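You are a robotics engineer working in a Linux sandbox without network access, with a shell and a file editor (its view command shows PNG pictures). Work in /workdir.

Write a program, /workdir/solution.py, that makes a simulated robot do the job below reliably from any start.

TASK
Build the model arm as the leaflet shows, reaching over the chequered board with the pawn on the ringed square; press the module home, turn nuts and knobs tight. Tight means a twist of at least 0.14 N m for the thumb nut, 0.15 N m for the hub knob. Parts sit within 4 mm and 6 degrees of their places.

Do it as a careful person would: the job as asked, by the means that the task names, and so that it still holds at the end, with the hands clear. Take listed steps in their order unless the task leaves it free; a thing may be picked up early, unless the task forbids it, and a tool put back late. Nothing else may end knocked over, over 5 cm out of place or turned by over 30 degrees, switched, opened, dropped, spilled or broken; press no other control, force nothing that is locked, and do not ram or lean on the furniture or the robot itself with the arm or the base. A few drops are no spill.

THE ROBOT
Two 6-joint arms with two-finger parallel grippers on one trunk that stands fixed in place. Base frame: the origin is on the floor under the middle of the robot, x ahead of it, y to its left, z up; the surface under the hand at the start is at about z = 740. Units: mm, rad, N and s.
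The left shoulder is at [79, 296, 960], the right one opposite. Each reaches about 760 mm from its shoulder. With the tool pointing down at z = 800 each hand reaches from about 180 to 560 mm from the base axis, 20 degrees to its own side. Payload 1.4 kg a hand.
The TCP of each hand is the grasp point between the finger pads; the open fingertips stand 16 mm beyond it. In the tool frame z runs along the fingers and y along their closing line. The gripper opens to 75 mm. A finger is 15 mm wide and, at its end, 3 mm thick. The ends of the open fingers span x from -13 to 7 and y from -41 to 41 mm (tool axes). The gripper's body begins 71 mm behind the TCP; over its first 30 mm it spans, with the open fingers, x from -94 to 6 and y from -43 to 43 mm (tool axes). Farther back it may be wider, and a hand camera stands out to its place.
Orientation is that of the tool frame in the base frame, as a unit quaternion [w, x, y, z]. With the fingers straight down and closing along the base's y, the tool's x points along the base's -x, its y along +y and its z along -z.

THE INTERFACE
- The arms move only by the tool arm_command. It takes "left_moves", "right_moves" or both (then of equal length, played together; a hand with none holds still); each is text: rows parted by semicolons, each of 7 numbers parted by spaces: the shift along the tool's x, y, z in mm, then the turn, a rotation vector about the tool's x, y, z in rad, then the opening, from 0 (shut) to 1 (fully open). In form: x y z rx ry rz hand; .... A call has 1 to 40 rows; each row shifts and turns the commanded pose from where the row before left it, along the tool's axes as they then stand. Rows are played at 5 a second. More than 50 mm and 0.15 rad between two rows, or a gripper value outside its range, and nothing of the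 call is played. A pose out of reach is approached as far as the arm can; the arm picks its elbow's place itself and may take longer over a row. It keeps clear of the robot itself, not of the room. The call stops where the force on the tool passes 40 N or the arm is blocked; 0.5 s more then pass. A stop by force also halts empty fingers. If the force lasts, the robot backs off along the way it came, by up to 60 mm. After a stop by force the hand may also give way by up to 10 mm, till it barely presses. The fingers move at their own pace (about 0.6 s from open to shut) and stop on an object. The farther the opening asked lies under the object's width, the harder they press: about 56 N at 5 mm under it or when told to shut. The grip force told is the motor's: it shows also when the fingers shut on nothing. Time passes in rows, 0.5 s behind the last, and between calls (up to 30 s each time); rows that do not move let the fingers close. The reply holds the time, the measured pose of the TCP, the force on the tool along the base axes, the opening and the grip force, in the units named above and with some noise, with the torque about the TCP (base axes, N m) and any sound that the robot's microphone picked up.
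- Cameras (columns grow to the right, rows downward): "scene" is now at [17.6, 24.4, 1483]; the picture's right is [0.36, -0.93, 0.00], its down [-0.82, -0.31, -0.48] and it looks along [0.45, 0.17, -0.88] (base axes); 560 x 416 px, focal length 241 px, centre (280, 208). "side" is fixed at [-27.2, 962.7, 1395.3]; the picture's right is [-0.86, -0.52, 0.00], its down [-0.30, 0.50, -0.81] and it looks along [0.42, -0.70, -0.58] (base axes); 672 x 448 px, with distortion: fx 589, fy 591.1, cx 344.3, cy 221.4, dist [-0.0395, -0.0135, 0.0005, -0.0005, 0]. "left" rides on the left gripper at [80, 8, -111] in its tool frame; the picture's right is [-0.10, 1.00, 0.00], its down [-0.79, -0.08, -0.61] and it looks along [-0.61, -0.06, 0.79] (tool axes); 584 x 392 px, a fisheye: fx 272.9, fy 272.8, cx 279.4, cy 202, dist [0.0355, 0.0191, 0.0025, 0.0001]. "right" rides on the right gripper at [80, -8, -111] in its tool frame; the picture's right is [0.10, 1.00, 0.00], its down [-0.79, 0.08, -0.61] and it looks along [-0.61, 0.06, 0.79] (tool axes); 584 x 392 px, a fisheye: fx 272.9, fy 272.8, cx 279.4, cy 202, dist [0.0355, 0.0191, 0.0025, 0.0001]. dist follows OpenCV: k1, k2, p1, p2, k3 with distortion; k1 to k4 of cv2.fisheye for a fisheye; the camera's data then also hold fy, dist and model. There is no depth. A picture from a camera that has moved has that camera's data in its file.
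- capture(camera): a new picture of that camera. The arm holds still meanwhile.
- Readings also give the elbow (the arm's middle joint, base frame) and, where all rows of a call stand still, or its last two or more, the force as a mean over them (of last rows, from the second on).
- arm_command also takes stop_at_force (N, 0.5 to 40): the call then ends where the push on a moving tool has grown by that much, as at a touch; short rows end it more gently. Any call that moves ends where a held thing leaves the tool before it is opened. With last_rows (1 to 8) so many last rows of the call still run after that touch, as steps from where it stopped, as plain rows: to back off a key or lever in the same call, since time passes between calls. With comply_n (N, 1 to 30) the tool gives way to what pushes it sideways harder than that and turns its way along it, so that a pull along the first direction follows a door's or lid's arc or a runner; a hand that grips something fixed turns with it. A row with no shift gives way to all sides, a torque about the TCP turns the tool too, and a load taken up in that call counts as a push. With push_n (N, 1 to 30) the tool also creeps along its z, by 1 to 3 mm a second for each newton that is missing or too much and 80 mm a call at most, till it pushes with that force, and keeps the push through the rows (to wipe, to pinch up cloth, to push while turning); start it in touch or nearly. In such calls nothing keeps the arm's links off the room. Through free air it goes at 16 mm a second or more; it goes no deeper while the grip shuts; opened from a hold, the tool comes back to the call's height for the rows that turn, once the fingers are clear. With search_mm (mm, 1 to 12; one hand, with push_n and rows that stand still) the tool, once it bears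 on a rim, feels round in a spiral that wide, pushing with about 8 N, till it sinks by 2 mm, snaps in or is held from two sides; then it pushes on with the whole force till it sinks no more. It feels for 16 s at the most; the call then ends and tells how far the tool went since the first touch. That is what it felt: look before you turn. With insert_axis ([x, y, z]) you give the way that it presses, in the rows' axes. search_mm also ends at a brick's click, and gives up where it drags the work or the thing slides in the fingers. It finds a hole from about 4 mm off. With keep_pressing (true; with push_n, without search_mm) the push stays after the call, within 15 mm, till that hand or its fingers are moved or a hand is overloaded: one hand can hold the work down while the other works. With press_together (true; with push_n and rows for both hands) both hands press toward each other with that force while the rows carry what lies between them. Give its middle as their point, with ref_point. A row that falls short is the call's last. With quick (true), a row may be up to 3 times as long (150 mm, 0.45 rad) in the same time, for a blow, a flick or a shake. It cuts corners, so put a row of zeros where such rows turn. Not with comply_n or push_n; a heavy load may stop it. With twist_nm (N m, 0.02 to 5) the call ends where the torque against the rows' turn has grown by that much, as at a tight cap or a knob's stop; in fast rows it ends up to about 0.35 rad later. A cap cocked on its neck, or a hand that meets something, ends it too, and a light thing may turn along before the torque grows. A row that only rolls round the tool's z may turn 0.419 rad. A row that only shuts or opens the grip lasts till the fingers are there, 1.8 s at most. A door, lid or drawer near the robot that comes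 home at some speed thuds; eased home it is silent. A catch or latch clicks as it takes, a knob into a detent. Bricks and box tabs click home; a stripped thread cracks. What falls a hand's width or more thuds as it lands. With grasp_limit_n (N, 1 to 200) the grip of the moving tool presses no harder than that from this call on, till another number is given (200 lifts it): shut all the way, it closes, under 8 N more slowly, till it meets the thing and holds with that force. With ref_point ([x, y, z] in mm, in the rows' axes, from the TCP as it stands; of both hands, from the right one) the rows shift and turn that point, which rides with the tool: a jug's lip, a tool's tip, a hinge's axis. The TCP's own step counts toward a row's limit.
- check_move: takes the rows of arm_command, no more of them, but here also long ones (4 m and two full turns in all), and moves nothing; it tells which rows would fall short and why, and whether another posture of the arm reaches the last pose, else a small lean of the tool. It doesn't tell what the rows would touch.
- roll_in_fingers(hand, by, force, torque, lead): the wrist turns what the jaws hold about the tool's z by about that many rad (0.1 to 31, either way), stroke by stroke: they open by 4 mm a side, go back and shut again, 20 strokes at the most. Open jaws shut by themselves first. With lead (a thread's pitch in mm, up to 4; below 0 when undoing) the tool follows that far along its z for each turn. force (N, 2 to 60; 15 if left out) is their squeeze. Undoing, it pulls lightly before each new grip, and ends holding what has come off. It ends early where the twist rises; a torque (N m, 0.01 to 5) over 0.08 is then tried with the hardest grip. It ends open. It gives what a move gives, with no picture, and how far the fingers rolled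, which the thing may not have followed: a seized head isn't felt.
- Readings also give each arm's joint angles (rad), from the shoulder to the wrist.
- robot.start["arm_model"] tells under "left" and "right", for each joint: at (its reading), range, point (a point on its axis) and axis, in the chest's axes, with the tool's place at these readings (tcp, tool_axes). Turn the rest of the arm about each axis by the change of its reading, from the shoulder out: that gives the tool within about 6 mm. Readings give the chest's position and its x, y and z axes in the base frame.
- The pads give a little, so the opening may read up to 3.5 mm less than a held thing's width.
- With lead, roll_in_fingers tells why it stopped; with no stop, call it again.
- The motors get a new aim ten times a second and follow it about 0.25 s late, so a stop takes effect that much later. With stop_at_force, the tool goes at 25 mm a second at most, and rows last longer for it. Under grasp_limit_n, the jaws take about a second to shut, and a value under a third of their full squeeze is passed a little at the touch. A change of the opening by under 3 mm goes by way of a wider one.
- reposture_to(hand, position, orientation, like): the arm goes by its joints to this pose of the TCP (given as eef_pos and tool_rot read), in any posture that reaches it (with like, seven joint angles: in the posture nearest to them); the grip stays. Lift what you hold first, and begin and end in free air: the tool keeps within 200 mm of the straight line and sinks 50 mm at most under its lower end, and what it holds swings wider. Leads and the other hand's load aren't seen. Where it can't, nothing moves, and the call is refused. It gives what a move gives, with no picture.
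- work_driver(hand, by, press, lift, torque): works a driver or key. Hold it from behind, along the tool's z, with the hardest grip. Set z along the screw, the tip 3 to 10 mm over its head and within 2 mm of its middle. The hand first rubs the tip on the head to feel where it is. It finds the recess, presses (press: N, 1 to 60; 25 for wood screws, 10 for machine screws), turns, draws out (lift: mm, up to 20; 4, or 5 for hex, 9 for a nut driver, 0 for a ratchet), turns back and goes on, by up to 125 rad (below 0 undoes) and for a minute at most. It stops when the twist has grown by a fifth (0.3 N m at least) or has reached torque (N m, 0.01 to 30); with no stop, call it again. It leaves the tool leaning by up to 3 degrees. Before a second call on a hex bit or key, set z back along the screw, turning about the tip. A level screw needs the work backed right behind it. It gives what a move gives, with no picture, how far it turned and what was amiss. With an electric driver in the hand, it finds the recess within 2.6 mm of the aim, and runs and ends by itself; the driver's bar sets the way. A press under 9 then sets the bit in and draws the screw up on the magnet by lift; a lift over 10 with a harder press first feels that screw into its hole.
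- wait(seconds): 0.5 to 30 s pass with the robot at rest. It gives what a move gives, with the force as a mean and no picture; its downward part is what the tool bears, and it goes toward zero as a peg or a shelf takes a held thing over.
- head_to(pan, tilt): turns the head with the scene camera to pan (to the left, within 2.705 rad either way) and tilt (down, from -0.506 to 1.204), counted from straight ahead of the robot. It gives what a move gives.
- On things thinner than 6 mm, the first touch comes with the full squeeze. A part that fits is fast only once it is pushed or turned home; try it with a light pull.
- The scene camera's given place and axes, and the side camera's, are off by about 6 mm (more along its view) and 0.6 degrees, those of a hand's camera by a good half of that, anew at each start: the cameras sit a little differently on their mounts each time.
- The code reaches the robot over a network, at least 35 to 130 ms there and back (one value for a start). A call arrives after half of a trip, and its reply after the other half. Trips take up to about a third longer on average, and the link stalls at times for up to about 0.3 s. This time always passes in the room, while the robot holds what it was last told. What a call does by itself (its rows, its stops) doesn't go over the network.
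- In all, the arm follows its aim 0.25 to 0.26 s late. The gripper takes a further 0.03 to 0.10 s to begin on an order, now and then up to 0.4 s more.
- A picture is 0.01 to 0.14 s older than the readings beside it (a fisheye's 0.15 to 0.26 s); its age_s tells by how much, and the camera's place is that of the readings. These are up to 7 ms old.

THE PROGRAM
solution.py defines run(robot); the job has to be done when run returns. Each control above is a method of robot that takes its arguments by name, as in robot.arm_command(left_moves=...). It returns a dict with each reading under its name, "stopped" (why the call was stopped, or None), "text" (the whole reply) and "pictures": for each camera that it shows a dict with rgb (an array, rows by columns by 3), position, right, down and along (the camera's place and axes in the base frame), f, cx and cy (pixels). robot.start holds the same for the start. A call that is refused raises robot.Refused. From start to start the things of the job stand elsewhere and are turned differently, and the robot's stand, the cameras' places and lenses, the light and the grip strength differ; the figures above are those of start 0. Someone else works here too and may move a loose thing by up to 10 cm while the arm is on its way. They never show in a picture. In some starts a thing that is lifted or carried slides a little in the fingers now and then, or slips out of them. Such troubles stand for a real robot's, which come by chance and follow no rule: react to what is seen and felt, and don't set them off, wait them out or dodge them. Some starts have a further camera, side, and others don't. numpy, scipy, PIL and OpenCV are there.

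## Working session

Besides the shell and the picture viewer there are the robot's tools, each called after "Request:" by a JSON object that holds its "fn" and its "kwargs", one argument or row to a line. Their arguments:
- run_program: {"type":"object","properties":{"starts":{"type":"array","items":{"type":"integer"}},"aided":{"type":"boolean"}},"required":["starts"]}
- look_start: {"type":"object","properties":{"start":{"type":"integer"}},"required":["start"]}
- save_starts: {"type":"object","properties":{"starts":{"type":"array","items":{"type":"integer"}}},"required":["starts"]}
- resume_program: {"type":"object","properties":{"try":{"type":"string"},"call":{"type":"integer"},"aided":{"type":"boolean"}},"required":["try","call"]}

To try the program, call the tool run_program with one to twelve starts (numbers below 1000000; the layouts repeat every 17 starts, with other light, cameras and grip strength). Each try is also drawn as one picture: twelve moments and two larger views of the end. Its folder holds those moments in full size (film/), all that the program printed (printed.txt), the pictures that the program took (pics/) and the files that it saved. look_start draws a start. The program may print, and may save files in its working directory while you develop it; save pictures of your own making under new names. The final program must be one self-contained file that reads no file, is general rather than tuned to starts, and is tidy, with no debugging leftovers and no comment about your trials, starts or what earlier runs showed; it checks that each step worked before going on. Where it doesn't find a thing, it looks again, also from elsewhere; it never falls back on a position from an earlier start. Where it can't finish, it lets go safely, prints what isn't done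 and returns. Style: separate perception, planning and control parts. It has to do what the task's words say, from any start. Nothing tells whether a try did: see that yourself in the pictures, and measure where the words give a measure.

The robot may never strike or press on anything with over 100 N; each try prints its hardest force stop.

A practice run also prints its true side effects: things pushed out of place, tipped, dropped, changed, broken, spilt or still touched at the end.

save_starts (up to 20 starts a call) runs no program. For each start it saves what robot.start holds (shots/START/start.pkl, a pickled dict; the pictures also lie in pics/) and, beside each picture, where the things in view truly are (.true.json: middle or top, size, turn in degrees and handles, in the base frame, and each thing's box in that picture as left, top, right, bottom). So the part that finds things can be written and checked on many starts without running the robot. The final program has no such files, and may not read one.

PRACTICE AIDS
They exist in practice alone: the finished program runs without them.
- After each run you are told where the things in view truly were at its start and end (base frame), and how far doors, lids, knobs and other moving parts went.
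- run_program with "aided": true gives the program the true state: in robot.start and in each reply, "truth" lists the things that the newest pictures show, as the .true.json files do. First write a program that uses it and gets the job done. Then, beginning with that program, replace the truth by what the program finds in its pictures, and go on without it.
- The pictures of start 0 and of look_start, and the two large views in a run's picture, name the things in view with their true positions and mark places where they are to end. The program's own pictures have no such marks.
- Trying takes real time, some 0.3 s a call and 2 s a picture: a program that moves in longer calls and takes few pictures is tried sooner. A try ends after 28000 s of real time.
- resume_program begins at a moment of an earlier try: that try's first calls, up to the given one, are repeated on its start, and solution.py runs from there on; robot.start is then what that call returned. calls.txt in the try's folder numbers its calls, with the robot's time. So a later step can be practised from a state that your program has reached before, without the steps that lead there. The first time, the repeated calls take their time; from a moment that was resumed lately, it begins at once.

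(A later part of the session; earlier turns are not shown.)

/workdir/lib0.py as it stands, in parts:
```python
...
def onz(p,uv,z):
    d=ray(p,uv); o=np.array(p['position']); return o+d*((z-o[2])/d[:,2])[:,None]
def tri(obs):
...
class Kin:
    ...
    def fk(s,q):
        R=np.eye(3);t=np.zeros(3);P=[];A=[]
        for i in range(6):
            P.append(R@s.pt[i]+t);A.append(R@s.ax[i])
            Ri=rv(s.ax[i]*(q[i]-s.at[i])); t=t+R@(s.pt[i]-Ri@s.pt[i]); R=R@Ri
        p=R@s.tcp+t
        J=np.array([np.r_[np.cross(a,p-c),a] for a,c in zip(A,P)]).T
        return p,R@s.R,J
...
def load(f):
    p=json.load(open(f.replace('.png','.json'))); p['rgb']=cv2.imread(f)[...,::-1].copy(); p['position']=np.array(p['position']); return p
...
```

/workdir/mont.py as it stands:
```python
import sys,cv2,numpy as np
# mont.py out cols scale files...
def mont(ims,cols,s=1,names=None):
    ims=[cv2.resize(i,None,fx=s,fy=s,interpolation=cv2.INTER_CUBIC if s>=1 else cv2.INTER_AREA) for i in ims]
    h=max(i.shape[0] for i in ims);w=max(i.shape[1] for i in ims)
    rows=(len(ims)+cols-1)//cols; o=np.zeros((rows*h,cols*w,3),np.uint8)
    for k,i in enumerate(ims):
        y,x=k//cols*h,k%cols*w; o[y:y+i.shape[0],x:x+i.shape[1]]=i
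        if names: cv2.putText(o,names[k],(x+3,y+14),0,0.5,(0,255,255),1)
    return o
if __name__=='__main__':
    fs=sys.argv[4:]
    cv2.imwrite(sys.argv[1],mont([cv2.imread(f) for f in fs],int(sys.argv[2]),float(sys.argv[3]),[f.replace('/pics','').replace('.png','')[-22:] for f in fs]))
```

View /workdir/v/a.png

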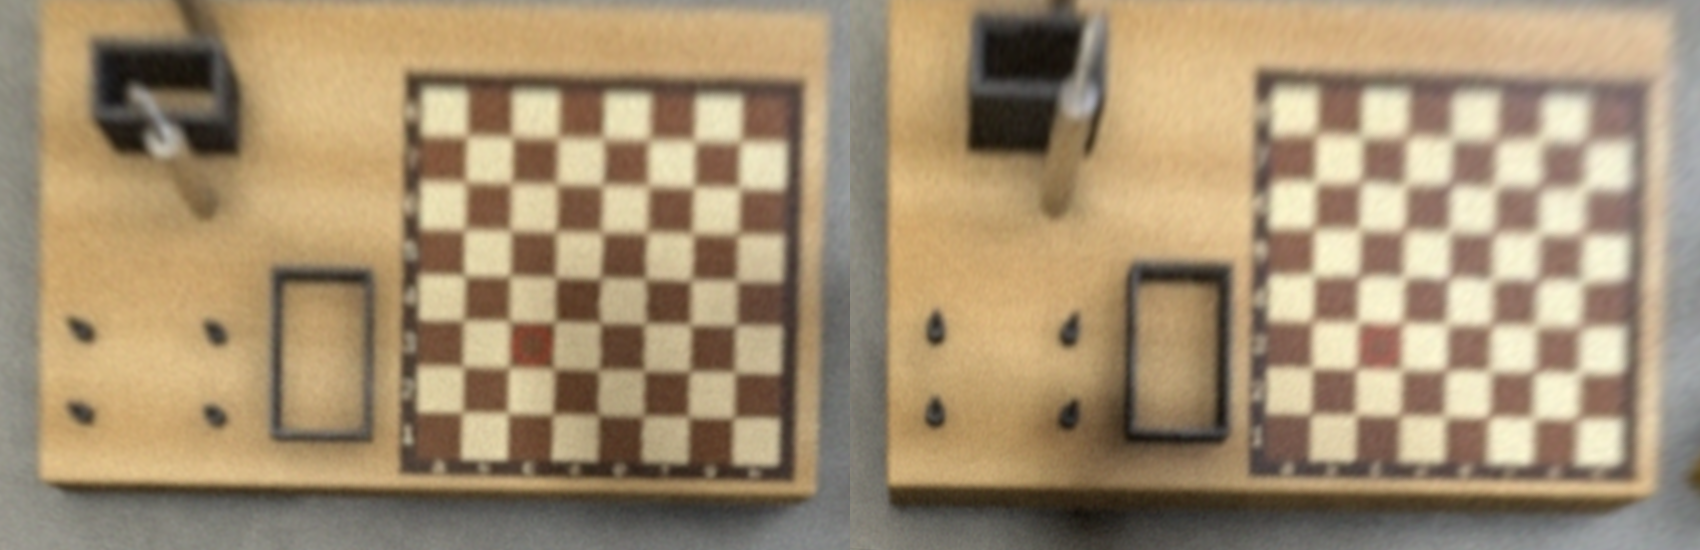

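```bash
mkdir -p /workdir/src; cd /workdir; cat > src/a_geometry.py <<'E'
"""Builds the model arm kit on its chequered baseboard with a two-armed robot.

Lengths are in mm and angles in rad. A pose is a 4 x 4 matrix. The frame of a
part has its origin under the part's middle or hub, with z up.

The file has five parts: geometry, the kit, perception, planning and control.
"""
import itertools
from dataclasses import dataclass
from functools import cached_property

import cv2
import numpy as np
from scipy.optimize import linear_sum_assignment
from scipy.spatial import ConvexHull

cv2.setNumThreads(1)

# =============================================================================
# Geometry
# =============================================================================

DEG = np.pi / 180
UP = np.array([0.0, 0.0, 1.0])


def norm(v):
    return np.linalg.norm(v, axis=-1)


def unit(v):
    v = np.asarray(v, float)
    return v / (norm(v)[..., None] + 1e-12)


def wrap(angle, period=2 * np.pi):
    return (angle + period / 2) % period - period / 2


def rotation(vector):
    return cv2.Rodrigues(np.asarray(vector, float))[0]


def rotation_vector(matrix):
    skew = np.array([matrix[2, 1] - matrix[1, 2], matrix[0, 2] - matrix[2, 0],
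                     matrix[1, 0] - matrix[0, 1]]) / 2
    cosine = (np.trace(matrix[:3, :3]) - 1) / 2
    if cosine < -0.99:
        return cv2.Rodrigues(np.ascontiguousarray(matrix[:3, :3]))[0].ravel()
    return unit(skew) * np.arctan2(norm(skew), cosine)


def orthonormal(matrix):
    u, _, vt = np.linalg.svd(matrix)
    return u @ vt


def make_pose(position=(0, 0, 0), axes=None):
    pose = np.eye(4)
    pose[:3, 3] = position
    if axes is not None:
        pose[:3, :3] = axes
    return pose


def level_pose(x=0.0, y=0.0, z=0.0, yaw=0.0):
    return make_pose((x, y, z), rotation((0, 0, yaw)))


def quaternion_pose(position, quaternion):
    w, *vector = quaternion
    return make_pose(position, rotation(unit(vector) * 2 * np.arctan2(norm(vector), w)))


def inverse(pose):
    return make_pose(-pose[:3, 3] @ pose[:3, :3], pose[:3, :3].T)


def transform(pose, points):
    return np.asarray(points, float) @ pose[:3, :3].T + pose[:3, 3]


def yaw_of(pose):
    return np.arctan2(pose[1, 0] - pose[0, 1], pose[0, 0] + pose[1, 1])


def tilt_of(pose):
    return np.arccos(np.clip(pose[2, 2], -1, 1))


def shifted(pose, shift):
    return make_pose(pose[:3, 3] + shift, pose[:3, :3])


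def raised(pose, height):
    return shifted(pose, UP * height)


def turned(pose, vector, pivot):
    """The pose after a turn by a rotation vector about a point."""
    turn = rotation(vector)
    return make_pose(pivot - turn @ pivot, turn) @ pose


def stepped(pose, step):
    """The pose after a shift and a turn about its own origin, both in outer axes."""
    return make_pose(pose[:3, 3] + step[:3], rotation(step[3:]) @ pose[:3, :3])


def step_between(start, end):
    return np.r_[end[:3, 3] - start[:3, 3], rotation_vector(end[:3, :3] @ start[:3, :3].T)]


def step_carrier(lever):
    """Matrix that refers a small step to a point which lies `lever` farther on."""
    carrier = np.eye(6)
    carrier[:3, 3:] = np.cross(np.eye(3), lever).T
    return carrier


def spread(shift, turn_deg, axes=None):
    """Covariance of a step, from standard deviations along and about some axes."""
    sigma = np.r_[np.ones(3) * shift, np.ones(3) * turn_deg * DEG]
    basis = np.kron(np.eye(2), np.eye(3) if axes is None else axes[:3, :3])
    return basis @ np.diag(sigma ** 2) @ basis.T
E
cat > src/b_shapes.py <<'E'
# =============================================================================
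# The kit: shapes of the parts
# =============================================================================

EDGE_SPACING = 1.6
PLANES_PER_SOLID = 14


class Shape:
    """Convex solids, with the edges by which a camera can tell where they are.

    An edge sample is a row of: point (3), tangent (3), direction to the
    brighter side or zeros (3), weight. A cone is a row of: the middles of its
    two ends (6), their radii (2), weight; its outline depends on the view.
    """

    def __init__(self, solids=(), edges=(), cones=()):
        self.solids = [np.asarray(corners, float) for corners in solids]
        self.edges = np.reshape(edges, (-1, 10))
        self.cones = np.reshape(cones, (-1, 9))

    def __add__(self, other):
        both = Shape(self.solids + other.solids, np.r_[self.edges, other.edges],
                     np.r_[self.cones, other.cones])
        both.planes = np.r_[self.planes, other.planes]
        return both

    @cached_property
    def planes(self):
        """For each solid the rows (n, d) such that n.x + d <= 0 inside."""
        planes = np.tile([0.0, 0.0, 0.0, -1e3], (len(self.solids), PLANES_PER_SOLID, 1))
        for rows, corners in zip(planes, self.solids):
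            faces = np.unique(ConvexHull(corners).equations.round(4), axis=0)
            rows[:len(faces)] = faces
        return planes

    @cached_property
    def corners(self):
        return np.concatenate(self.solids)

    @cached_property
    def bounds(self):
        """For each solid its lowest and highest coordinates."""
        return np.reshape([(c.min(0), c.max(0)) for c in self.solids], (-1, 2, 3))

    @cached_property
    def height(self):
        return self.corners[:, 2].max()

    @cached_property
    def middle(self):
        return (self.corners.min(0) + self.corners.max(0)) / 2

    @cached_property
    def radius(self):
        return norm((self.corners - self.middle)[:, :2]).max()

    def at(self, pose):
        axes = pose[:3, :3].T
        edges, cones = self.edges, self.cones
        moved = Shape([transform(pose, corners) for corners in self.solids],
                      np.c_[transform(pose, edges[:, :3]), edges[:, 3:6] @ axes,
                            edges[:, 6:9] @ axes, edges[:, 9]],
                      np.c_[transform(pose, cones[:, :3]), transform(pose, cones[:, 3:6]),
                            cones[:, 6:]])
        moved.planes = self.planes @ inverse(pose)
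        return moved

    def edges_from(self, eye):
        """All edge samples, with the outlines that the cones show to this eye."""
        rows = [self.edges]
        for cone in self.cones:
            foot, top, (foot_radius, top_radius, weight) = cone[:3], cone[3:6], cone[6:]
            axis = unit(top - foot)
            along = (eye - foot) @ axis
            across = eye - foot - along * axis
            radius = foot_radius + (top_radius - foot_radius) * along / norm(top - foot)
            cosine = radius / (norm(across) + 1e-9)
            if abs(cosine) < 0.9:
                for sine in np.sqrt(1 - cosine ** 2) * np.array([-1, 1]):
                    out = cosine * unit(across) + sine * np.cross(axis, unit(across))
                    rows.append(line(foot + out * foot_radius, top + out * top_radius,
                                     weight).edges)
        return np.concatenate(rows)

    def hides(self, points, eye, margin):
        """Which points the solids, grown by a margin, hide from the eye."""
        hidden = np.zeros(len(points), bool)
        for planes in self.planes:
            at_point = points @ planes[:, :3].T + (planes[:, 3] - margin)
            at_eye = planes[:, :3] @ eye + (planes[:, 3] - margin)
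            open_ = np.flatnonzero(~hidden & ~((at_point > 0) & (at_eye > 0)).any(1))
            at_point = at_point[open_]
            crossing = at_point / (at_point - at_eye + 1e-12)
            enters = np.where(at_point > 0, crossing, 0).max(1)
            leaves = np.where(at_eye > 0, crossing, 1).min(1)
            hidden[open_] = enters < leaves
        return hidden

    def clearance(self, points, enough):
        """A lower bound of the least distance of the points from the solids, up to `enough`."""
        least = enough
        close = ((self.bounds[:, 0] < points.max(0) + enough)
                 & (self.bounds[:, 1] > points.min(0) - enough)).all(1)
        for planes, (low, high) in zip(self.planes[close], self.bounds[close]):
            near = points[((points > low - enough) & (points < high + enough)).all(1)]
            if len(near):
                least = min(least, (near @ planes[:, :3].T + planes[:, 3]).max(1).min())
        return least


def joined(shapes):
    return sum(shapes, Shape())


def line(start, end, weight=1.0, brighter=(0, 0, 0), spacing=EDGE_SPACING):
    start, end = np.asarray(start, float), np.asarray(end, float)
    length = norm(end - start)
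    count = int(np.clip(length / spacing - 0.37, 1, 24 + length / 12.1))
    points = start + np.outer(np.arange(1, count + 1) / (count + 1), end - start)
    return Shape(edges=np.c_[points, np.tile(np.r_[unit(end - start), brighter, weight],
                                             (count, 1))])


def circle(x, y, z, diameter, weight=1.0, outside=0):
    """A level circle; `outside` is 1 where it is brighter outside, -1 where darker."""
    count = max(10, int(np.pi * diameter / EDGE_SPACING))
    angle = np.arange(count) * 2 * np.pi / count
    out = np.c_[np.cos(angle), np.sin(angle), np.zeros(count)]
    return Shape(edges=np.c_[(x, y, z) + out * diameter / 2, np.cross(UP, out), out * outside,
                             np.full(count, weight)])


def rectangle_corners(x, y, z, length, width):
    return np.array([(x + a * length / 2, y + b * width / 2, z)
                     for a, b in ((1, 1), (-1, 1), (-1, -1), (1, -1))])


def rectangle(x, y, z, length, width, weight=1.0, outside=0, rounding=0.0):
    corners = rectangle_corners(x, y, z, length, width)
    sides = zip(corners, np.roll(corners, -1, 0))
    return joined(line(a + unit(b - a) * rounding, b - unit(b - a) * rounding, weight,
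                       np.cross(unit(b - a), UP) * outside) for a, b in sides)


def block(x, y, length, width, low, high):
    """A box without edges."""
    return Shape([np.r_[rectangle_corners(x, y, low, length, width),
                        rectangle_corners(x, y, high, length, width)]])


def box(x, y, length, width, low, high, weight=1.0, rounding=0.0):
    shape = (block(x, y, length, width, low, high)
             + rectangle(x, y, high, length, width, weight, rounding=rounding)
             + rectangle(x, y, low, length, width, weight / 2, rounding=rounding))
    if not rounding:
        shape += joined(line(corner, corner + UP * (high - low), weight)
                        for corner in rectangle_corners(x, y, low, length, width))
    return shape


def pocket(x, y, length, width, wall, low, high):
    """Four walls round an opening of this length and width."""
    outer = box(x, y, length + 2 * wall, width + 2 * wall, low, high)
    shape = Shape(edges=outer.edges) + rectangle(x, y, high, length, width)
    for side in (-1, 1):
        shape += block(x + side * (length + wall) / 2, y, wall, width + 2 * wall, low, high)
        shape += block(x, y + side * (width + wall) / 2, length + 2 * wall, wall, low, high)
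    return shape + rectangle(x, y, low, length, width, 0.3)


def cone(x, y, low, high, low_diameter, high_diameter, weight=1.0):
    angle = np.arange(12) * np.pi / 6
    out = np.c_[np.cos(angle), np.sin(angle), np.zeros(12)]
    return Shape([np.r_[(x, y, low) + out * low_diameter / 2,
                        (x, y, high) + out * high_diameter / 2]],
                 cones=[x, y, low, x, y, high, low_diameter / 2, high_diameter / 2, weight])


def cylinder(x, y, diameter, low, high, weight=1.0):
    return (cone(x, y, low, high, diameter, diameter, weight)
            + circle(x, y, high, diameter, weight) + circle(x, y, low, diameter, weight / 2))


def pin(x, y, diameter, low, high, weight=1.0):
    """A cylinder with a blunt point."""
    shoulder = high - diameter / 3
    return (cone(x, y, low, shoulder, diameter, diameter, weight)
            + cone(x, y, shoulder, high, diameter, diameter / 2, weight))


def hole(x, y, z, diameter):
    return circle(x, y, z, diameter, 1.5)


def four(x, y):
    return itertools.product((-x, x), (-y, y))


def chequer(x, y, z, square):
    """The lines between the squares of a chessboard with its middle at x, y."""
    shapes = []
    for row, column in itertools.product(range(8), range(1, 8)):
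        sign = 1 if (row + column) % 2 else -1
        a, b = (column - 4) * square, (row - 4) * square
        shapes.append(line((x + a, y + b, z), (x + a, y + b + square, z), 2, (sign, 0, 0), 5))
        shapes.append(line((x + b, y + a, z), (x + b + square, y + a, z), 2, (0, sign, 0), 5))
    return joined(shapes)
E
cat > src/d_vision.py <<'E'
# =============================================================================
# Perception: fitting shapes to pictures
# =============================================================================

EDGE_SIGMA = 0.6
EDGE_DIRECTIONS = 12


class View:
    """A picture, the pose of its camera and the things known to be in the way."""

    def __init__(self, picture, pose=None):
        self.image = picture["rgb"].astype(np.float32)
        self.focal = np.array([picture["f"], picture.get("fy", picture["f"])])
        self.centre = np.array([picture["cx"], picture["cy"]]) - PIXEL_ORIGIN
        self.fisheye = picture.get("model") == "fisheye"
        self.distortion = np.asarray(picture.get("dist", np.zeros(4)), float)
        axes = orthonormal(np.transpose([picture[key] for key in ("right", "down", "along")]))
        self.pose = make_pose(picture["position"], axes) if pose is None else pose
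        self.hand = Shape()

    @property
    def eye(self):
        return self.pose[:3, 3]

    def project(self, points):
        local = (points - self.eye) @ self.pose[:3, :3]
        if self.fisheye:
            across = norm(local[..., :2]) + 1e-9
            angle = np.arctan2(across, local[..., 2])
            scale = angle * np.polyval(np.r_[self.distortion[::-1], 1], angle ** 2) / across
        else:
            scale = 1 / np.maximum(local[..., 2], 1e-3)
        return self.centre + self.focal * local[..., :2] * scale[..., None]

    def pixel_rates(self, points):
        """Pixels per mm of each point's motion along the three axes, as N x 3 x 2."""
        return (self.project(points[:, None] + 0.01 * np.eye(3))
                - self.project(points)[:, None]) / 0.01

    def contains(self, pixels, border=4):
        size = np.array(self.image.shape[1::-1])
        inside = ((pixels > border) & (pixels < size - 1 - border)).all(-1)
        return inside & (norm(pixels - self.centre) < LENS_CIRCLE - border) if self.fisheye else inside

    def colours(self, pixels, interpolation=cv2.INTER_LINEAR):
        return cv2.remap(self.image, pixels.astype(np.float32), None, interpolation,
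                         borderMode=cv2.BORDER_REPLICATE)

    @cached_property
    def grain(self):
        """The typical size of the colour slope where there is no edge."""
        smooth = cv2.GaussianBlur(self.image, (0, 0), 0.8)
        return 0.25 + 1.5 * np.percentile(norm(smooth[20:300, 62:-58] - smooth[20:300, 60:-60]) / 2, 35)

    @cached_property
    def edge_maps(self):
        """For each direction of an edge's normal, how clearly (0 to 1) each pixel shows one."""
        smooth = cv2.GaussianBlur(self.image, (0, 0), 0.8)
        dx, dy = (cv2.Sobel(smooth, cv2.CV_32F, a, 1 - a, scale=1 / 8) for a in (1, 0))
        xx, xy, yy = (cv2.transform(a * b, np.ones((1, 3))) for a, b in ((dx, dx), (dx, dy), (dy, dy)))
        around = cv2.dilate(xx + yy, np.ones((3, 3)))
        floor = np.float32((2.5 * self.grain) ** 2) + 0.3 * (xx + yy) + 0.7 * around
        maps = []
        for angle in np.arange(EDGE_DIRECTIONS, dtype=np.float32) * (2 * np.pi / EDGE_DIRECTIONS):
            aligned = (xx - yy) * np.cos(angle) + 2 * xy * np.sin(angle)
            maps.append(np.maximum(2 * aligned - xx - yy, 0) / floor)
        return np.array(maps)

    def visible_edges(self, shape, others):
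        """The edge samples of a placed shape that show, with their pixels and normals."""
        edges = shape.edges_from(self.eye)
        edges = edges[self.contains(self.project(edges[:, :3]))]
        for blocker, margin in ((self.hand, 1.2), (shape, -0.05), (others, -0.3)):
            edges = edges[~blocker.hides(edges[:, :3], self.eye, margin)]
        pixels = self.project(edges[:, :3])
        along = unit(self.project(edges[:, :3] + 0.1 * edges[:, 3:6]) - pixels)
        return edges, pixels, along[:, ::-1] * (1, -1)

    def nearest_edges(self, edges, pixels, normals, reach):
        """How far along its normal each sample finds an edge, and how clear (0 to 1) that is."""
        offsets = np.arange(-reach - 1.5, reach + 1.6, 0.5)
        path = pixels[:, None] + normals[:, None] * offsets[:, None]
        along = (normals[:, ::-1] * (1, -1))[:, None]
        profile = sum(self.colours(path + along * aside, cv2.INTER_CUBIC)
                      for aside in (-1.2, 0, 1.2)) / 3
        slope = (profile[:, 4:] + profile[:, 3:-1] - profile[:, 1:-3] - profile[:, :-4]) / 3
        strength = norm(slope)
        brighter = ((self.project(edges[:, :3] + 0.1 * edges[:, 6:9]) - pixels) * normals).sum(1)
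        before, here, after = strength[:, :-2], strength[:, 1:-1], strength[:, 2:]
        offsets = offsets[3:-3]
        peak = (here >= before) & (here > after) & (here > 2 * self.grain)
        peak &= slope[:, 1:-1].sum(2) * brighter[:, None] >= 0
        best = (peak * np.sqrt(here) * np.exp(-(offsets / reach) ** 2)).argmax(1)
        before, here, after, peak = (a[np.arange(len(best)), best]
                                     for a in (before, here, after, peak))
        fraction = np.clip((after - before) / (2 * here - before - after + 1e-6), -1, 1)
        return offsets[best] + fraction / 4, peak * here ** 2 / (here ** 2 + (4 * self.grain) ** 2)


PIXEL_ORIGIN = 0.0
LENS_CIRCLE = 312


@dataclass
class Fit:
    pose: np.ndarray
    covariance: np.ndarray
    support: float
    samples: int


def match_edges(view, shape, pose, others, reach):
    """Pairs of model points and picture edges: points, normals, places, clarity, weights."""
    edges, pixels, normals = view.visible_edges(shape.at(pose), others)
    offsets = clarity = np.zeros(0)
    if len(edges):
        offsets, clarity = view.nearest_edges(edges, pixels, normals, reach)
    return (transform(inverse(pose), edges[:, :3]), normals, (pixels * normals).sum(1) + offsets,
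            clarity, edges[:, 9])


def refine(views, shape, prior, covariance, others=Shape(), start=None, reaches=(3, 2, 1.5)):
    """The pose near the prior at which the shape's edges lie on those of the pictures."""
    pose = prior if start is None else start
    stiffness = np.linalg.inv(covariance)
    for reach in reaches:
        matches = [match_edges(view, shape, pose, others, reach) for view in views]
        for scale in (0.6 * reach, 0.4 * reach, 0.3 * reach):
            normal, pull = stiffness.copy(), stiffness @ step_between(pose, prior)
            agreed = total = 0.0
            for view, (local, normals, places, clarity, weights) in zip(views, matches):
                points = transform(pose, local)
                error = places - (view.project(points) * normals).sum(1)
                rates = np.einsum("nij,nj->ni", view.pixel_rates(points), normals)
                rows = np.c_[rates, np.cross(points - pose[:3, 3], rates)]
                trust = weights * clarity / (1 + (error / scale) ** 2) ** 1.5 / EDGE_SIGMA ** 2
                normal += rows.T @ (rows * trust[:, None])
                pull += rows.T @ (trust * error)
                agreed += (weights * np.sqrt(clarity) * np.exp(-(error / 0.9) ** 2)).sum()
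                total += weights.sum()
            pose = stepped(pose, np.linalg.solve(normal, pull))
    return Fit(pose, np.linalg.inv(normal), agreed / (total + 3), sum(len(m[0]) for m in matches))


def edge_scores(view, shape, shifts, others, most=160):
    """How well a placed shape lies on the picture's edges after each of some shifts."""
    edges, pixels, normals = view.visible_edges(shape, others)
    if len(edges) < 8:
        return np.zeros(len(shifts))
    keep = np.unique(np.linspace(0, len(edges) - 1, most).astype(int))
    edges, pixels, normals = edges[keep], pixels[keep], normals[keep]
    turn = np.arctan2(normals[:, 1], normals[:, 0]) / np.pi
    direction = np.rint(turn * EDGE_DIRECTIONS).astype(int) % EDGE_DIRECTIONS
    moved = np.rint(pixels[:, None] + shifts @ view.pixel_rates(edges[:, :3])).astype(int)
    height, width = view.image.shape[:2]
    shown = view.edge_maps[direction[:, None], moved[..., 1].clip(0, height - 1),
                           moved[..., 0].clip(0, width - 1)]
    return edges[:, 9] @ shown / (edges[:, 9].sum() + 3)


def disc(radius, step, axes=np.eye(3)[:2]):
    """A grid of shifts within a circle, in the plane of two axes."""
    ticks = np.arange(-int(radius / step), int(radius / step) + 1) * step
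    grid = np.stack(np.meshgrid(ticks, ticks), -1).reshape(-1, 2)
    return grid[norm(grid) <= radius] @ np.asarray(axes)


def best_starts(view, shape, poses, shifts, others, count=3):
    """The most promising of the poses, each at its best shift."""
    ranked = []
    for pose in poses:
        scores = edge_scores(view, shape.at(pose), shifts, others)
        ranked.append((scores.max(), shifted(pose, shifts[scores.argmax()])))
    return [pose for _, pose in sorted(ranked, key=lambda entry: -entry[0])[:count]]
E
cat > dev.py <<'E'
import glob,pickle,os,sys,time,json
os.environ.setdefault('OPENBLAS_NUM_THREADS','1')
for _f in sorted(glob.glob('/workdir/src/*.py')): exec(compile(open(_f).read(),_f,'exec'))
from mont import mont
np.set_printoptions(suppress=True,precision=2,linewidth=170)
def shots(f):
    o=[];h=open(f,'rb')
    while True:
        try:o.append(pickle.load(h))
        except Exception: return o
def overlay(view,shapes,others=None,size=500,pad=12,gamma=0.7,box_=None):
    others=others or Shape()
    px=[view.visible_edges(s,others)[1] for s in shapes]; a=np.concatenate(px)
    if len(a)==0: a=np.array([[0,0],[583,391.]])
    c=(a.min(0)+a.max(0))/2; h=(a.max(0)-a.min(0)).max()/2+pad
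    if box_ is not None: c,h=np.array(box_[:2],float),box_[2]
    s=size/(2*h); M=np.array([[s,0,size/2-s*c[0]],[0,s,size/2-s*c[1]]])
    im=cv2.warpAffine(view.image,M,(size,size),flags=cv2.INTER_CUBIC)
    im=np.ascontiguousarray((255*(im.clip(0,255)/255)**gamma).astype(np.uint8)[...,::-1])
    for p,col in zip(px,[(0,255,0),(255,0,255),(255,255,0),(0,0,255)]*9):
        for u in p@M[:,:2].T+M[:,2]: cv2.circle(im,tuple(np.rint(u*16).astype(int)),12,col,-1,cv2.LINE_AA,4)
    return im
def sv(step): return np.r_[step[:3],step[3:]/DEG].round(2)
E
cat > t1.py <<'E'
from dev import *
S=shots('runs/005_start17/shots.pkl')
B=box(0,0,310,190,0,15,0.5)+chequer(67,-11.5,15,18)+rectangle(67,-11.5,15,156,156,1,1)
T0=level_pose(446,176,740,-88*DEG)
out=[];t=time.time()
for p in S:
    v=View(p)
    st=best_starts(v,B,[stepped(T0,np.r_[0,0,0,0,0,a*DEG]) for a in (-4,-2,0,2,4)],disc(16,1.5),Shape(),2)
    f=max((refine([v],B,T0,spread(15,5),start=s,reaches=(6,4,3,2,1.5)) for s in st),key=lambda f:f.support)
    out.append(inverse(f.pose)@v.pose)
    print(p['side'][0],round(f.support,2),sv(step_between(T0,f.pose)).round(1),end='; ')
print(time.time()-t,v.grain)
pickle.dump(out,open('v/cam17.pkl','wb'))
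E
python3 t1.py
```

```text
l 0.81 [ 0.2  0.7  0.9 -0.  -0.7 -1.6]; l 0.82 [ 1.2  0.7 -2.5  0.2 -0.9 -1.2]; l 0.82 [ 9.  -2.7  4.6  0.  -1.3 -0.9]; l 0.78 [ 8.5 -3.6  2.9 -0.3 -1.2 -0.8]; l 0.82 [ 9.9 -1.3  0.5  0.4 -1.6 -0.7]; l 0.84 [ 9.9 -2.7  3.7 -0.1 -1.3 -1. ]; l 0.59 [ 4.3 -1.2 -0.2 -0.2 -0.9 -1.2]; l 0.83 [ 8.8  3.2 -3.7  0.8 -1.6 -0.7]; l 0.17 [-8.2 -9.6  5.4 -0.4  3.2 -1. ]; l 0.84 [ 9.1 -4.5  3.8  0.4 -1.5 -0.9]; l 0.85 [ 9.8 -8.3  7.4  0.1 -1.4 -0.8]; l 0.8 [ 5.7 -3.   2.2  0.2 -1.1 -1.3]; l 0.8 [ 5.2 -4.3  2.   0.2 -1.5 -1.2]; l 0.82 [ 6.1 -6.8  3.3  0.3 -1.6 -1.2]; l 0.68 [ 6.4 -5.   2.9  0.  -1.4 -1.2]; l 0.84 [ 8.4 -0.5  0.4 -0.3 -0.9 -1. ]; l 0.83 [ 8.3  1.8 -0.2  1.  -1.4 -0.6]; l 0.86 [ 9.  -0.1  3.2  0.9 -1.5 -0.2]; l 0.87 [ 5.4  0.4 -2.7  1.  -1.4 -0.9]; l 0.71 [ 6.4 -3.2  0.8  0.3 -1.4 -1.2]; l 0.78 [ 5.3 -5.6  3.   0.2 -1.3 -1.4]; l 0.82 [ 7.4 -1.7 -1.1  0.7 -1.5 -0.9]; l 0.85 [ 4.2  5.1 -2.7  1.1 -1.  -0.8]; l 0.85 [ 6.4  0.2 -1.2  1.2 -1.3 -0.9]; l 0.8 [ 2.7  0.4  0.7 -0.  -0.6 -1.5]; l 0.77 [ 1.5 -3.6  1.3 -0.4 -0.5 -1.5]; r 0.88 [-1.5 -6.9  0.6  0.7  1.9 -1.7]; r 0.89 [ 2.5 -8.3  1.2  0.6  2.  -1.9]; r 0.87 [ 3.4 -2.4  7.2  1.1  1.6 -1.5]; r 0.91 [ 1.4 -4.1  6.   0.9  1.5 -1.6]; r 0.89 [-1.7 -1.1  6.5  0.5  2.8 -1.4]; r 0.88 [ 3.  -7.   2.6 -0.3  2.  -2.2]; r 0.88 [ 2.3 -7.5  2.4 -0.2  2.  -2.3]; r 0.87 [-2.5 -6.2  0.8 -0.   2.6 -1.5]; r 0.9 [-2.9 -5.8  1.   0.6  2.6 -1.7]; r 0.89 [ 2.2 -7.3  4.6  0.7  1.6 -1.8]; r 0.9 [-1.4 -1.   5.9  0.9  2.3 -1.7]; r 0.84 [-1.6 -5.4  0.3 -0.2  2.4 -1.7]; r 0.87 [ 1.  -5.5 -0.2  0.8  2.6 -1.6]; r 0.88 [-3.8 -4.1 -0.   0.6  2.7 -1.4]; r 0.9 [ 0.2 -6.3  3.7  0.7  1.6 -1.7]; r 0.87 [ 3.4 -4.6  4.9  0.3  2.3 -2.1]; r 0.87 [-5.3 -2.3  1.3  0.   2.8 -1.2]; r 0.89 [ 1.4 -5.2  5.1  0.7  2.1 -1.9]; r 0.85 [-0.7 -5.   2.8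  0.8  2.1 -1.7]; r 0.9 [ 1.5 -9.1  3.   0.1  1.4 -2.4]; r 0.87 [ 1.  -3.   3.3  0.6  1.8 -2.1]; r 0.89 [-3.4 -6.7  0.2  0.5  1.9 -1.7]; r 0.89 [ 1.5 -5.6  3.1  0.9  0.9 -1.6]; r 0.88 [ 1.8 -2.2  5.8  0.9  1.5 -1.8]; r 0.89 [ 0.4 -7.   3.2  0.6  1.6 -2. ]; r 0.84 [-4.7 -6.6  0.9 -0.   1.6 -2. ]; 6.296607494354248 1.306576
```

```bash
cd /workdir; cat > calib.py <<'E'
from dev import *
import re
from scipy.spatial import cKDTree
def calib(src,par,views,poses,covs,others=Shape(),iters=(4,3,2,1.5,1.5),sig=2.0,priors=None,minsup=0.3):
    """src: expression in the names of par; each view has its own pose."""
    names=list(par); x=np.array([par[k] for k in names],float); x0=x.copy(); poses=list(poses); priors=priors or list(poses)
    mk=lambda x: eval(src,{**globals(),**dict(zip(names,x))})
    for reach in iters:
        sh=mk(x); pert=[mk(x+1e-4*e) for e in np.eye(len(x))]
        H=np.eye(len(x))/sig**2; g=H@(x0-x); sup=[]
        for i,v in enumerate(views):
            o=others[i] if isinstance(others,list) else others
            f=refine([v],sh,priors[i],covs[i],o,start=poses[i],reaches=(reach,)); poses[i]=T=f.pose; sup.append(f.support)
            if f.support<minsup and reach<3: continue
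            local,n,pl,cl,w=match_edges(v,sh,T,o,reach)
            if not len(local): continue
            eye=transform(inverse(T),v.eye); E=sh.edges_from(eye)[:,:3]; idx=cKDTree(E).query(local)[1]
            P=transform(T,local); err=pl-(v.project(P)*n).sum(1); r=np.einsum('nij,nj->ni',v.pixel_rates(P),n)
            A=np.c_[r,np.cross(P-T[:3,3],r)]; Bm=np.zeros((len(P),len(x)))
            for k,s in enumerate(pert):
                E2=s.edges_from(eye)[:,:3]
                if len(E2)==len(E): Bm[:,k]=(((E2-E)[idx]/1e-4)@T[:3,:3].T*r).sum(1)
            tr=w*cl/(1+(err/(0.4*reach))**2)**1.5/EDGE_SIGMA**2
            K=np.linalg.inv(covs[i]); AA=A.T@(A*tr[:,None])+K; AB=A.T@(Bm*tr[:,None])
            H+=Bm.T@(Bm*tr[:,None])-AB.T@np.linalg.solve(AA,AB); g+=Bm.T@(tr*err)-AB.T@np.linalg.solve(AA,A.T@(tr*err)+K@step_between(T,priors[i]))
        x=x+np.linalg.solve(H,g)
    sd=np.sqrt(np.diag(np.linalg.inv(H)))
    print(' '.join('%s=%.2f(%.2f)'%a for a in zip(names,x,sd)),'| support',np.round(np.percentile(sup,[0,50,100]),2))
    return mk(x),poses,dict(zip(names,x)),sup
E
cat > t2.py <<'E'
from calib import *
S=shots('runs/005_start17/shots.pkl')+shots('runs/005_start0/shots.pkl')
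B=box(0,0,310,190,0,15,0.5)+chequer(67,-11.5,15,18)+rectangle(67,-11.5,15,156,156,1,1)
T0=level_pose(446,176,740,-88*DEG)
V=[];P=[];I=[]
for i,p in enumerate(S):
    v=View(p)
    st=best_starts(v,B,[stepped(T0,np.r_[0,0,0,0,0,a*DEG]) for a in (-4,-2,0,2,4)],disc(14,1.5),Shape(),2)
    f=max((refine([v],B,T0,spread(15,5),start=s,reaches=(6,4,3,2,1.5)) for s in st+[T0]),key=lambda f:f.support)
    v.__dict__.pop('edge_maps',None)
    if f.support>0.45 and f.samples>150: V.append(v);P.append(f.pose);I.append(i)
print(len(V))
src='''box(0,0,L,W,15-th,15,0.5)+chequer(cx,cy,cz,18)+rectangle(cx,cy,cz,bw,bw,1,1)+pocket(px,py,pl,pw,pt,15,ph)+pocket(tx,ty,tl,tw,tt,15,thh)+joined(cylinder(sx,py+k*sy,sd,15,sh)+pin(sx,py+k*sy,ud,sh,uh) for k in(-1,1))+joined(cylinder(dx+a,dy+b,dd,15,dh)+pin(dx+a,dy+b,ed,dh,eh) for a,b in four(da,db))'''
par=dict(L=310,W=190,th=15,cx=67,cy=-11.5,cz=15,bw=156,px=-105,py=50,pl=41,pw=21,pt=3,ph=37,tx=-43,ty=-45,tl=33,tw=59,tt=2.5,thh=21,sx=-95,sy=32,sd=11,sh=53,ud=5,uh=74,dx=-110,dy=-50,da=26,db=16,dd=7,dh=21,ed=3.5,eh=28)
sh,P,par,sup=calib(src,par,V,P,[spread(15,5)]*len(V),iters=(5,5,4,3,2,1.5,1.5))
pickle.dump((I,[inverse(T)@v.pose for T,v in zip(P,V)],sup),open('v/cam17.pkl','wb'))
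k=[j for j,i in enumerate(I) if S[i]['tag'] in('pocket','pins')]
print(k)
ims=[]
for j in k[:3]:
    for c in ([-100,50,40],[-80,-45,20]):
        ims.append(overlay(V[j],[sh.at(P[j])],box_=[*V[j].project(transform(P[j],c)),105]))
cv2.imwrite('v/a.png',mont(ims,3))
E
time python3 t2.py
```

```text
86
L=309.37(0.06) W=189.20(0.04) th=16.64(0.08) cx=66.92(0.03) cy=-10.97(0.02) cz=15.64(0.02) bw=157.60(0.02) px=-100.50(0.03) py=47.31(0.03) pl=42.92(0.05) pw=23.28(0.04) pt=2.48(0.02) ph=35.20(0.03) tx=-42.05(0.03) ty=-45.16(0.02) tl=37.14(0.03) tw=63.35(0.03) tt=0.43(0.02) thh=22.11(0.02) sx=-90.33(0.03) sy=32.91(0.01) sd=11.59(0.02) sh=50.95(0.05) ud=4.02(0.04) uh=70.91(0.13) dx=-110.31(0.03) dy=-52.88(0.03) da=26.06(0.02) db=16.01(0.02) dd=7.55(0.03) dh=17.24(0.06) ed=5.56(0.06) eh=24.71(0.09) | support [0.48 0.77 0.96]
[56, 57, 58, 59, 60]
real	2m21.803s
user	2m19.764s
sys	0m1.719s
```

View /workdir/v/a.png

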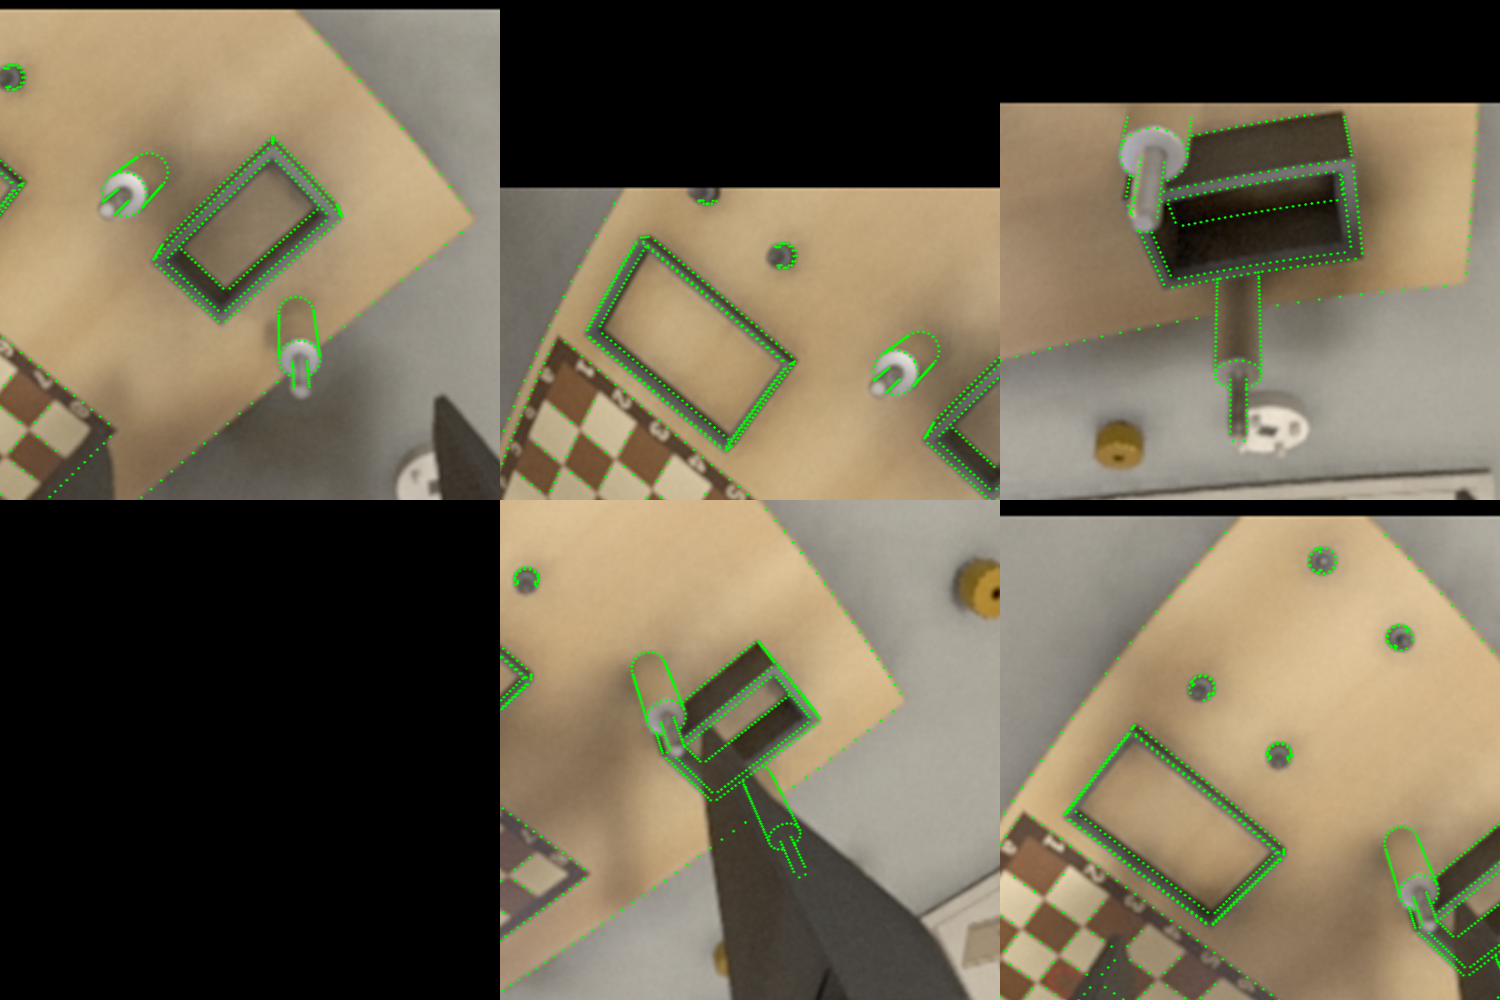

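```bash
cd /workdir; cat > t3.py <<'E'
from dev import *
from lib0 import Kin
from scipy.optimize import least_squares
S=shots('runs/005_start17/shots.pkl');n17=len(S);S+=shots('runs/005_start0/shots.pkl')
I,C,sup=pickle.load(open('v/cam17.pkl','rb'))
for run,side in ((17,'left'),(17,'right'),(0,'left'),(0,'right')):
    st=pickle.load(open(f'runs/005_start{run}/start.pkl','rb')); K=Kin(st['arm_model'][side],np.array(st['chest position']))
    D=[]
    for i,c,s in zip(I,C,sup):
        p=S[i]
        if p['side']!=side or (i<n17)!=(run==17) or s<0.55: continue
        r=p['read']; T=quaternion_pose(r[side+'_eef_pos'],r[side+'_tool_rot']); q=np.array(r[side+'_joint angles'])[[0,1,3,4,5,6]]
        D.append((T,q,View(p).pose,c,r['chest position']))
    M=np.array([step_between(inverse(D[0][0])@D[0][2],inverse(d[0])@d[2]) for d in D]); M0=stepped(inverse(D[0][0])@D[0][2],M.mean(0))
    print(run,side,len(D),'mount scatter',sv(M.std(0)),'fk',sv(np.std([step_between(make_pose(*K.fk(d[1])[:2]),d[0]) for d in D],0)),np.std([d[4] for d in D],0))
    D=[(d[2]@inverse(M0),)+d[1:] for d in D]
    def grav(q):
        R=np.eye(3);t=np.zeros(3);P=[];A=[]
        for i in range(6):
            P.append(R@K.pt[i]+t);A.append(R@K.ax[i]); Ri=rotation(K.ax[i]*(q[i]-K.at[i])); t=t+R@(K.pt[i]-Ri@K.pt[i]); R=R@Ri
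        tcp=R@K.tcp+t; z=(R@K.R)[:,2]
        m=[(1,1.4,(P[1]+P[2])/2),(2,1.0,(P[2]+P[3])/2),(3,.45,P[4]),(4,.4,P[5]),(5,.7,P[5]+z*30)]
        return np.array([sum(np.cross(c-P[i],-UP*w*9.81e-3)@A[i] for j,w,c in m if j>=i) for i in range(6)])
    G=[grav(d[1]) for d in D]; F0=[inverse(make_pose(*K.fk(d[1])[:2])) for d in D]
    blocks=dict(board=[3,3,3,.01,.01,.02],mount=[4,4,4,.01,.01,.01],off=[.05]*6,grav=[.02]*6,gain=[.03]*6,tool=[5,5,5,.05,.05,.05],sin=[.02]*6,cos=[.02]*6)
    for use in (['board','mount'],['board','mount','off'],['board','mount','off','grav'],['board','mount','off','gain'],['board','mount','off','grav','gain'],['board','mount','off','grav','sin','cos']):
        sg=np.concatenate([blocks[u] for u in use])
        def res(x,raw=False):
            b={k:np.zeros(6) for k in blocks}; b.update(zip(use,(x*sg).reshape(-1,6))); o=[]
            for (T,q,_,c,_),g,f0 in zip(D,G,F0):
                dq=b['off']+b['grav']*g+b['gain']*(q-K.at)+b['sin']*np.sin(q)+b['cos']*np.cos(q)
                Tt=make_pose(*K.fk(q+dq)[:2])@f0@T
                o.append(step_between(Tt,stepped(level_pose(446,176,742.4,-88*DEG),b['board'])@c@inverse(stepped(M0,b['mount']))))
            o=np.array(o)
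            return (o,b) if raw else np.r_[(o/[.3,.3,.3,.002,.002,.002]).ravel(),x]
        x=least_squares(res,np.zeros(len(sg)),loss='soft_l1',max_nfev=25).x; o,b=res(x,True)
        print('  ',use[2:],'rms',sv(1.48*np.median(np.abs(o),0)))
        if use[-1]=='grav':
            print('      ',{k:(sv(b[k]) if k in('board','mount') else (b[k]/DEG).round(2)).tolist() for k in use})
            dq=np.array([np.linalg.solve(K.fk(d[1])[2],e) for d,e in zip(D,o)])/DEG; print('       joint resid',1.48*np.median(np.abs(dq),0))
E
time python3 t3.py
```

```text
17 left 25 mount scatter [0.72 0.4  0.29 0.05 0.06 0.05] fk [0.21 0.27 0.27 0.05 0.07 0.07] [0. 0. 0.]
   [] rms [0.69 1.2  0.99 0.52 0.2  0.24]
   ['off'] rms [0.58 0.66 0.56 0.19 0.16 0.19]
   ['off', 'grav'] rms [0.4  0.64 0.42 0.16 0.13 0.18]
       {'board': [-6.95, 0.04, 1.13, -0.3, 0.62, 0.69], 'mount': [2.44, 0.6, -5.81, 0.27, -0.12, -0.1], 'off': [-0.72, -0.15, -0.1, 1.24, -1.04, 0.97], 'grav': [-0.0, 0.05, 0.01, 0.62, 0.61, 0.0]}
       joint resid [0.09 0.18 0.3  0.31 0.17 0.12]
   ['off', 'gain'] rms [0.43 0.57 0.41 0.12 0.16 0.16]
   ['off', 'grav', 'gain'] rms [0.44 0.71 0.36 0.14 0.13 0.16]
   ['off', 'grav', 'sin', 'cos'] rms [0.46 0.67 0.32 0.13 0.12 0.09]
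17 right 26 mount scatter [0.59 0.48 0.3  0.06 0.05 0.04] fk [0.29 0.23 0.35 0.07 0.08 0.07] [0. 0. 0.]
   [] rms [0.46 0.35 0.65 0.2  0.12 0.13]
   ['off'] rms [0.57 0.65 0.4  0.14 0.07 0.12]
   ['off', 'grav'] rms [0.58 0.54 0.43 0.11 0.07 0.09]
       {'board': [-0.96, -1.34, 3.1, 0.01, 0.76, 0.19], 'mount': [-1.04, 4.59, -3.79, 0.62, 0.35, -0.24], 'off': [0.41, -0.85, 0.31, -0.96, 0.52, -1.73], 'grav': [0.0, 0.06, 0.01, 0.23, 0.79, 0.0]}
       joint resid [0.09 0.19 0.47 0.38 0.09 0.05]
   ['off', 'gain'] rms [0.45 0.57 0.38 0.08 0.06 0.1 ]
   ['off', 'grav', 'gain'] rms [0.45 0.56 0.4  0.08 0.07 0.11]
   ['off', 'grav', 'sin', 'cos'] rms [0.45 0.54 0.39 0.07 0.07 0.11]
0 left 11 mount scatter [0.62 0.55 0.31 0.06 0.03 0.04] fk [0.23 0.18 0.35 0.05 0.06 0.06] [0. 0. 0.]
   [] rms [0.57 0.99 1.13 0.41 0.52 0.12]
   ['off'] rms [0.4  1.09 0.48 0.1  0.17 0.11]
   ['off', 'grav'] rms [0.51 0.91 0.2  0.18 0.08 0.1 ]
       {'board': [-6.46, 0.54, 1.65, -0.04, 0.25, 0.27], 'mount': [-0.93, -2.4, 1.56, -0.33, 0.0, 0.08], 'off': [-0.71, -0.19, -0.49, 1.14, -1.09, 0.29], 'grav': [0.0, 0.05, 0.07, 0.38, 0.76, 0.0]}
       joint resid [0.23 0.16 0.26 0.33 0.23 0.11]
   ['off', 'gain'] rms [0.56 0.69 0.24 0.09 0.12 0.11]
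   ['off', 'grav', 'gain'] rms [0.26 0.7  0.16 0.16 0.08 0.09]
   ['off', 'grav', 'sin', 'cos'] rms [0.19 0.75 0.13 0.18 0.07 0.06]
0 right 19 mount scatter [0.46 0.65 0.22 0.05 0.04 0.04] fk [0.34 0.28 0.25 0.05 0.07 0.05] [0. 0. 0.]
   [] rms [0.65 0.75 2.61 0.18 0.32 0.13]
   ['off'] rms [0.5  0.58 0.45 0.07 0.08 0.09]
   ['off', 'grav'] rms [0.48 0.54 0.35 0.07 0.06 0.09]
       {'board': [-0.08, -0.36, -3.05, 0.07, 0.76, 0.07], 'mount': [-0.69, 1.23, -0.7, 0.31, -0.02, -0.15], 'off': [0.29, -0.15, 0.73, -1.6, 0.61, -1.11], 'grav': [-0.0, 0.05, -0.04, 0.34, -0.79, 0.0]}
       joint resid [0.11 0.1  0.24 0.19 0.1  0.13]
   ['off', 'gain'] rms [0.49 0.57 0.39 0.07 0.06 0.11]
   ['off', 'grav', 'gain'] rms [0.41 0.43 0.33 0.04 0.06 0.13]
   ['off', 'grav', 'sin', 'cos'] rms [0.42 0.62 0.31 0.04 0.05 0.1 ]
real	1m42.929s
user	1m42.264s
sys	0m0.255s
```

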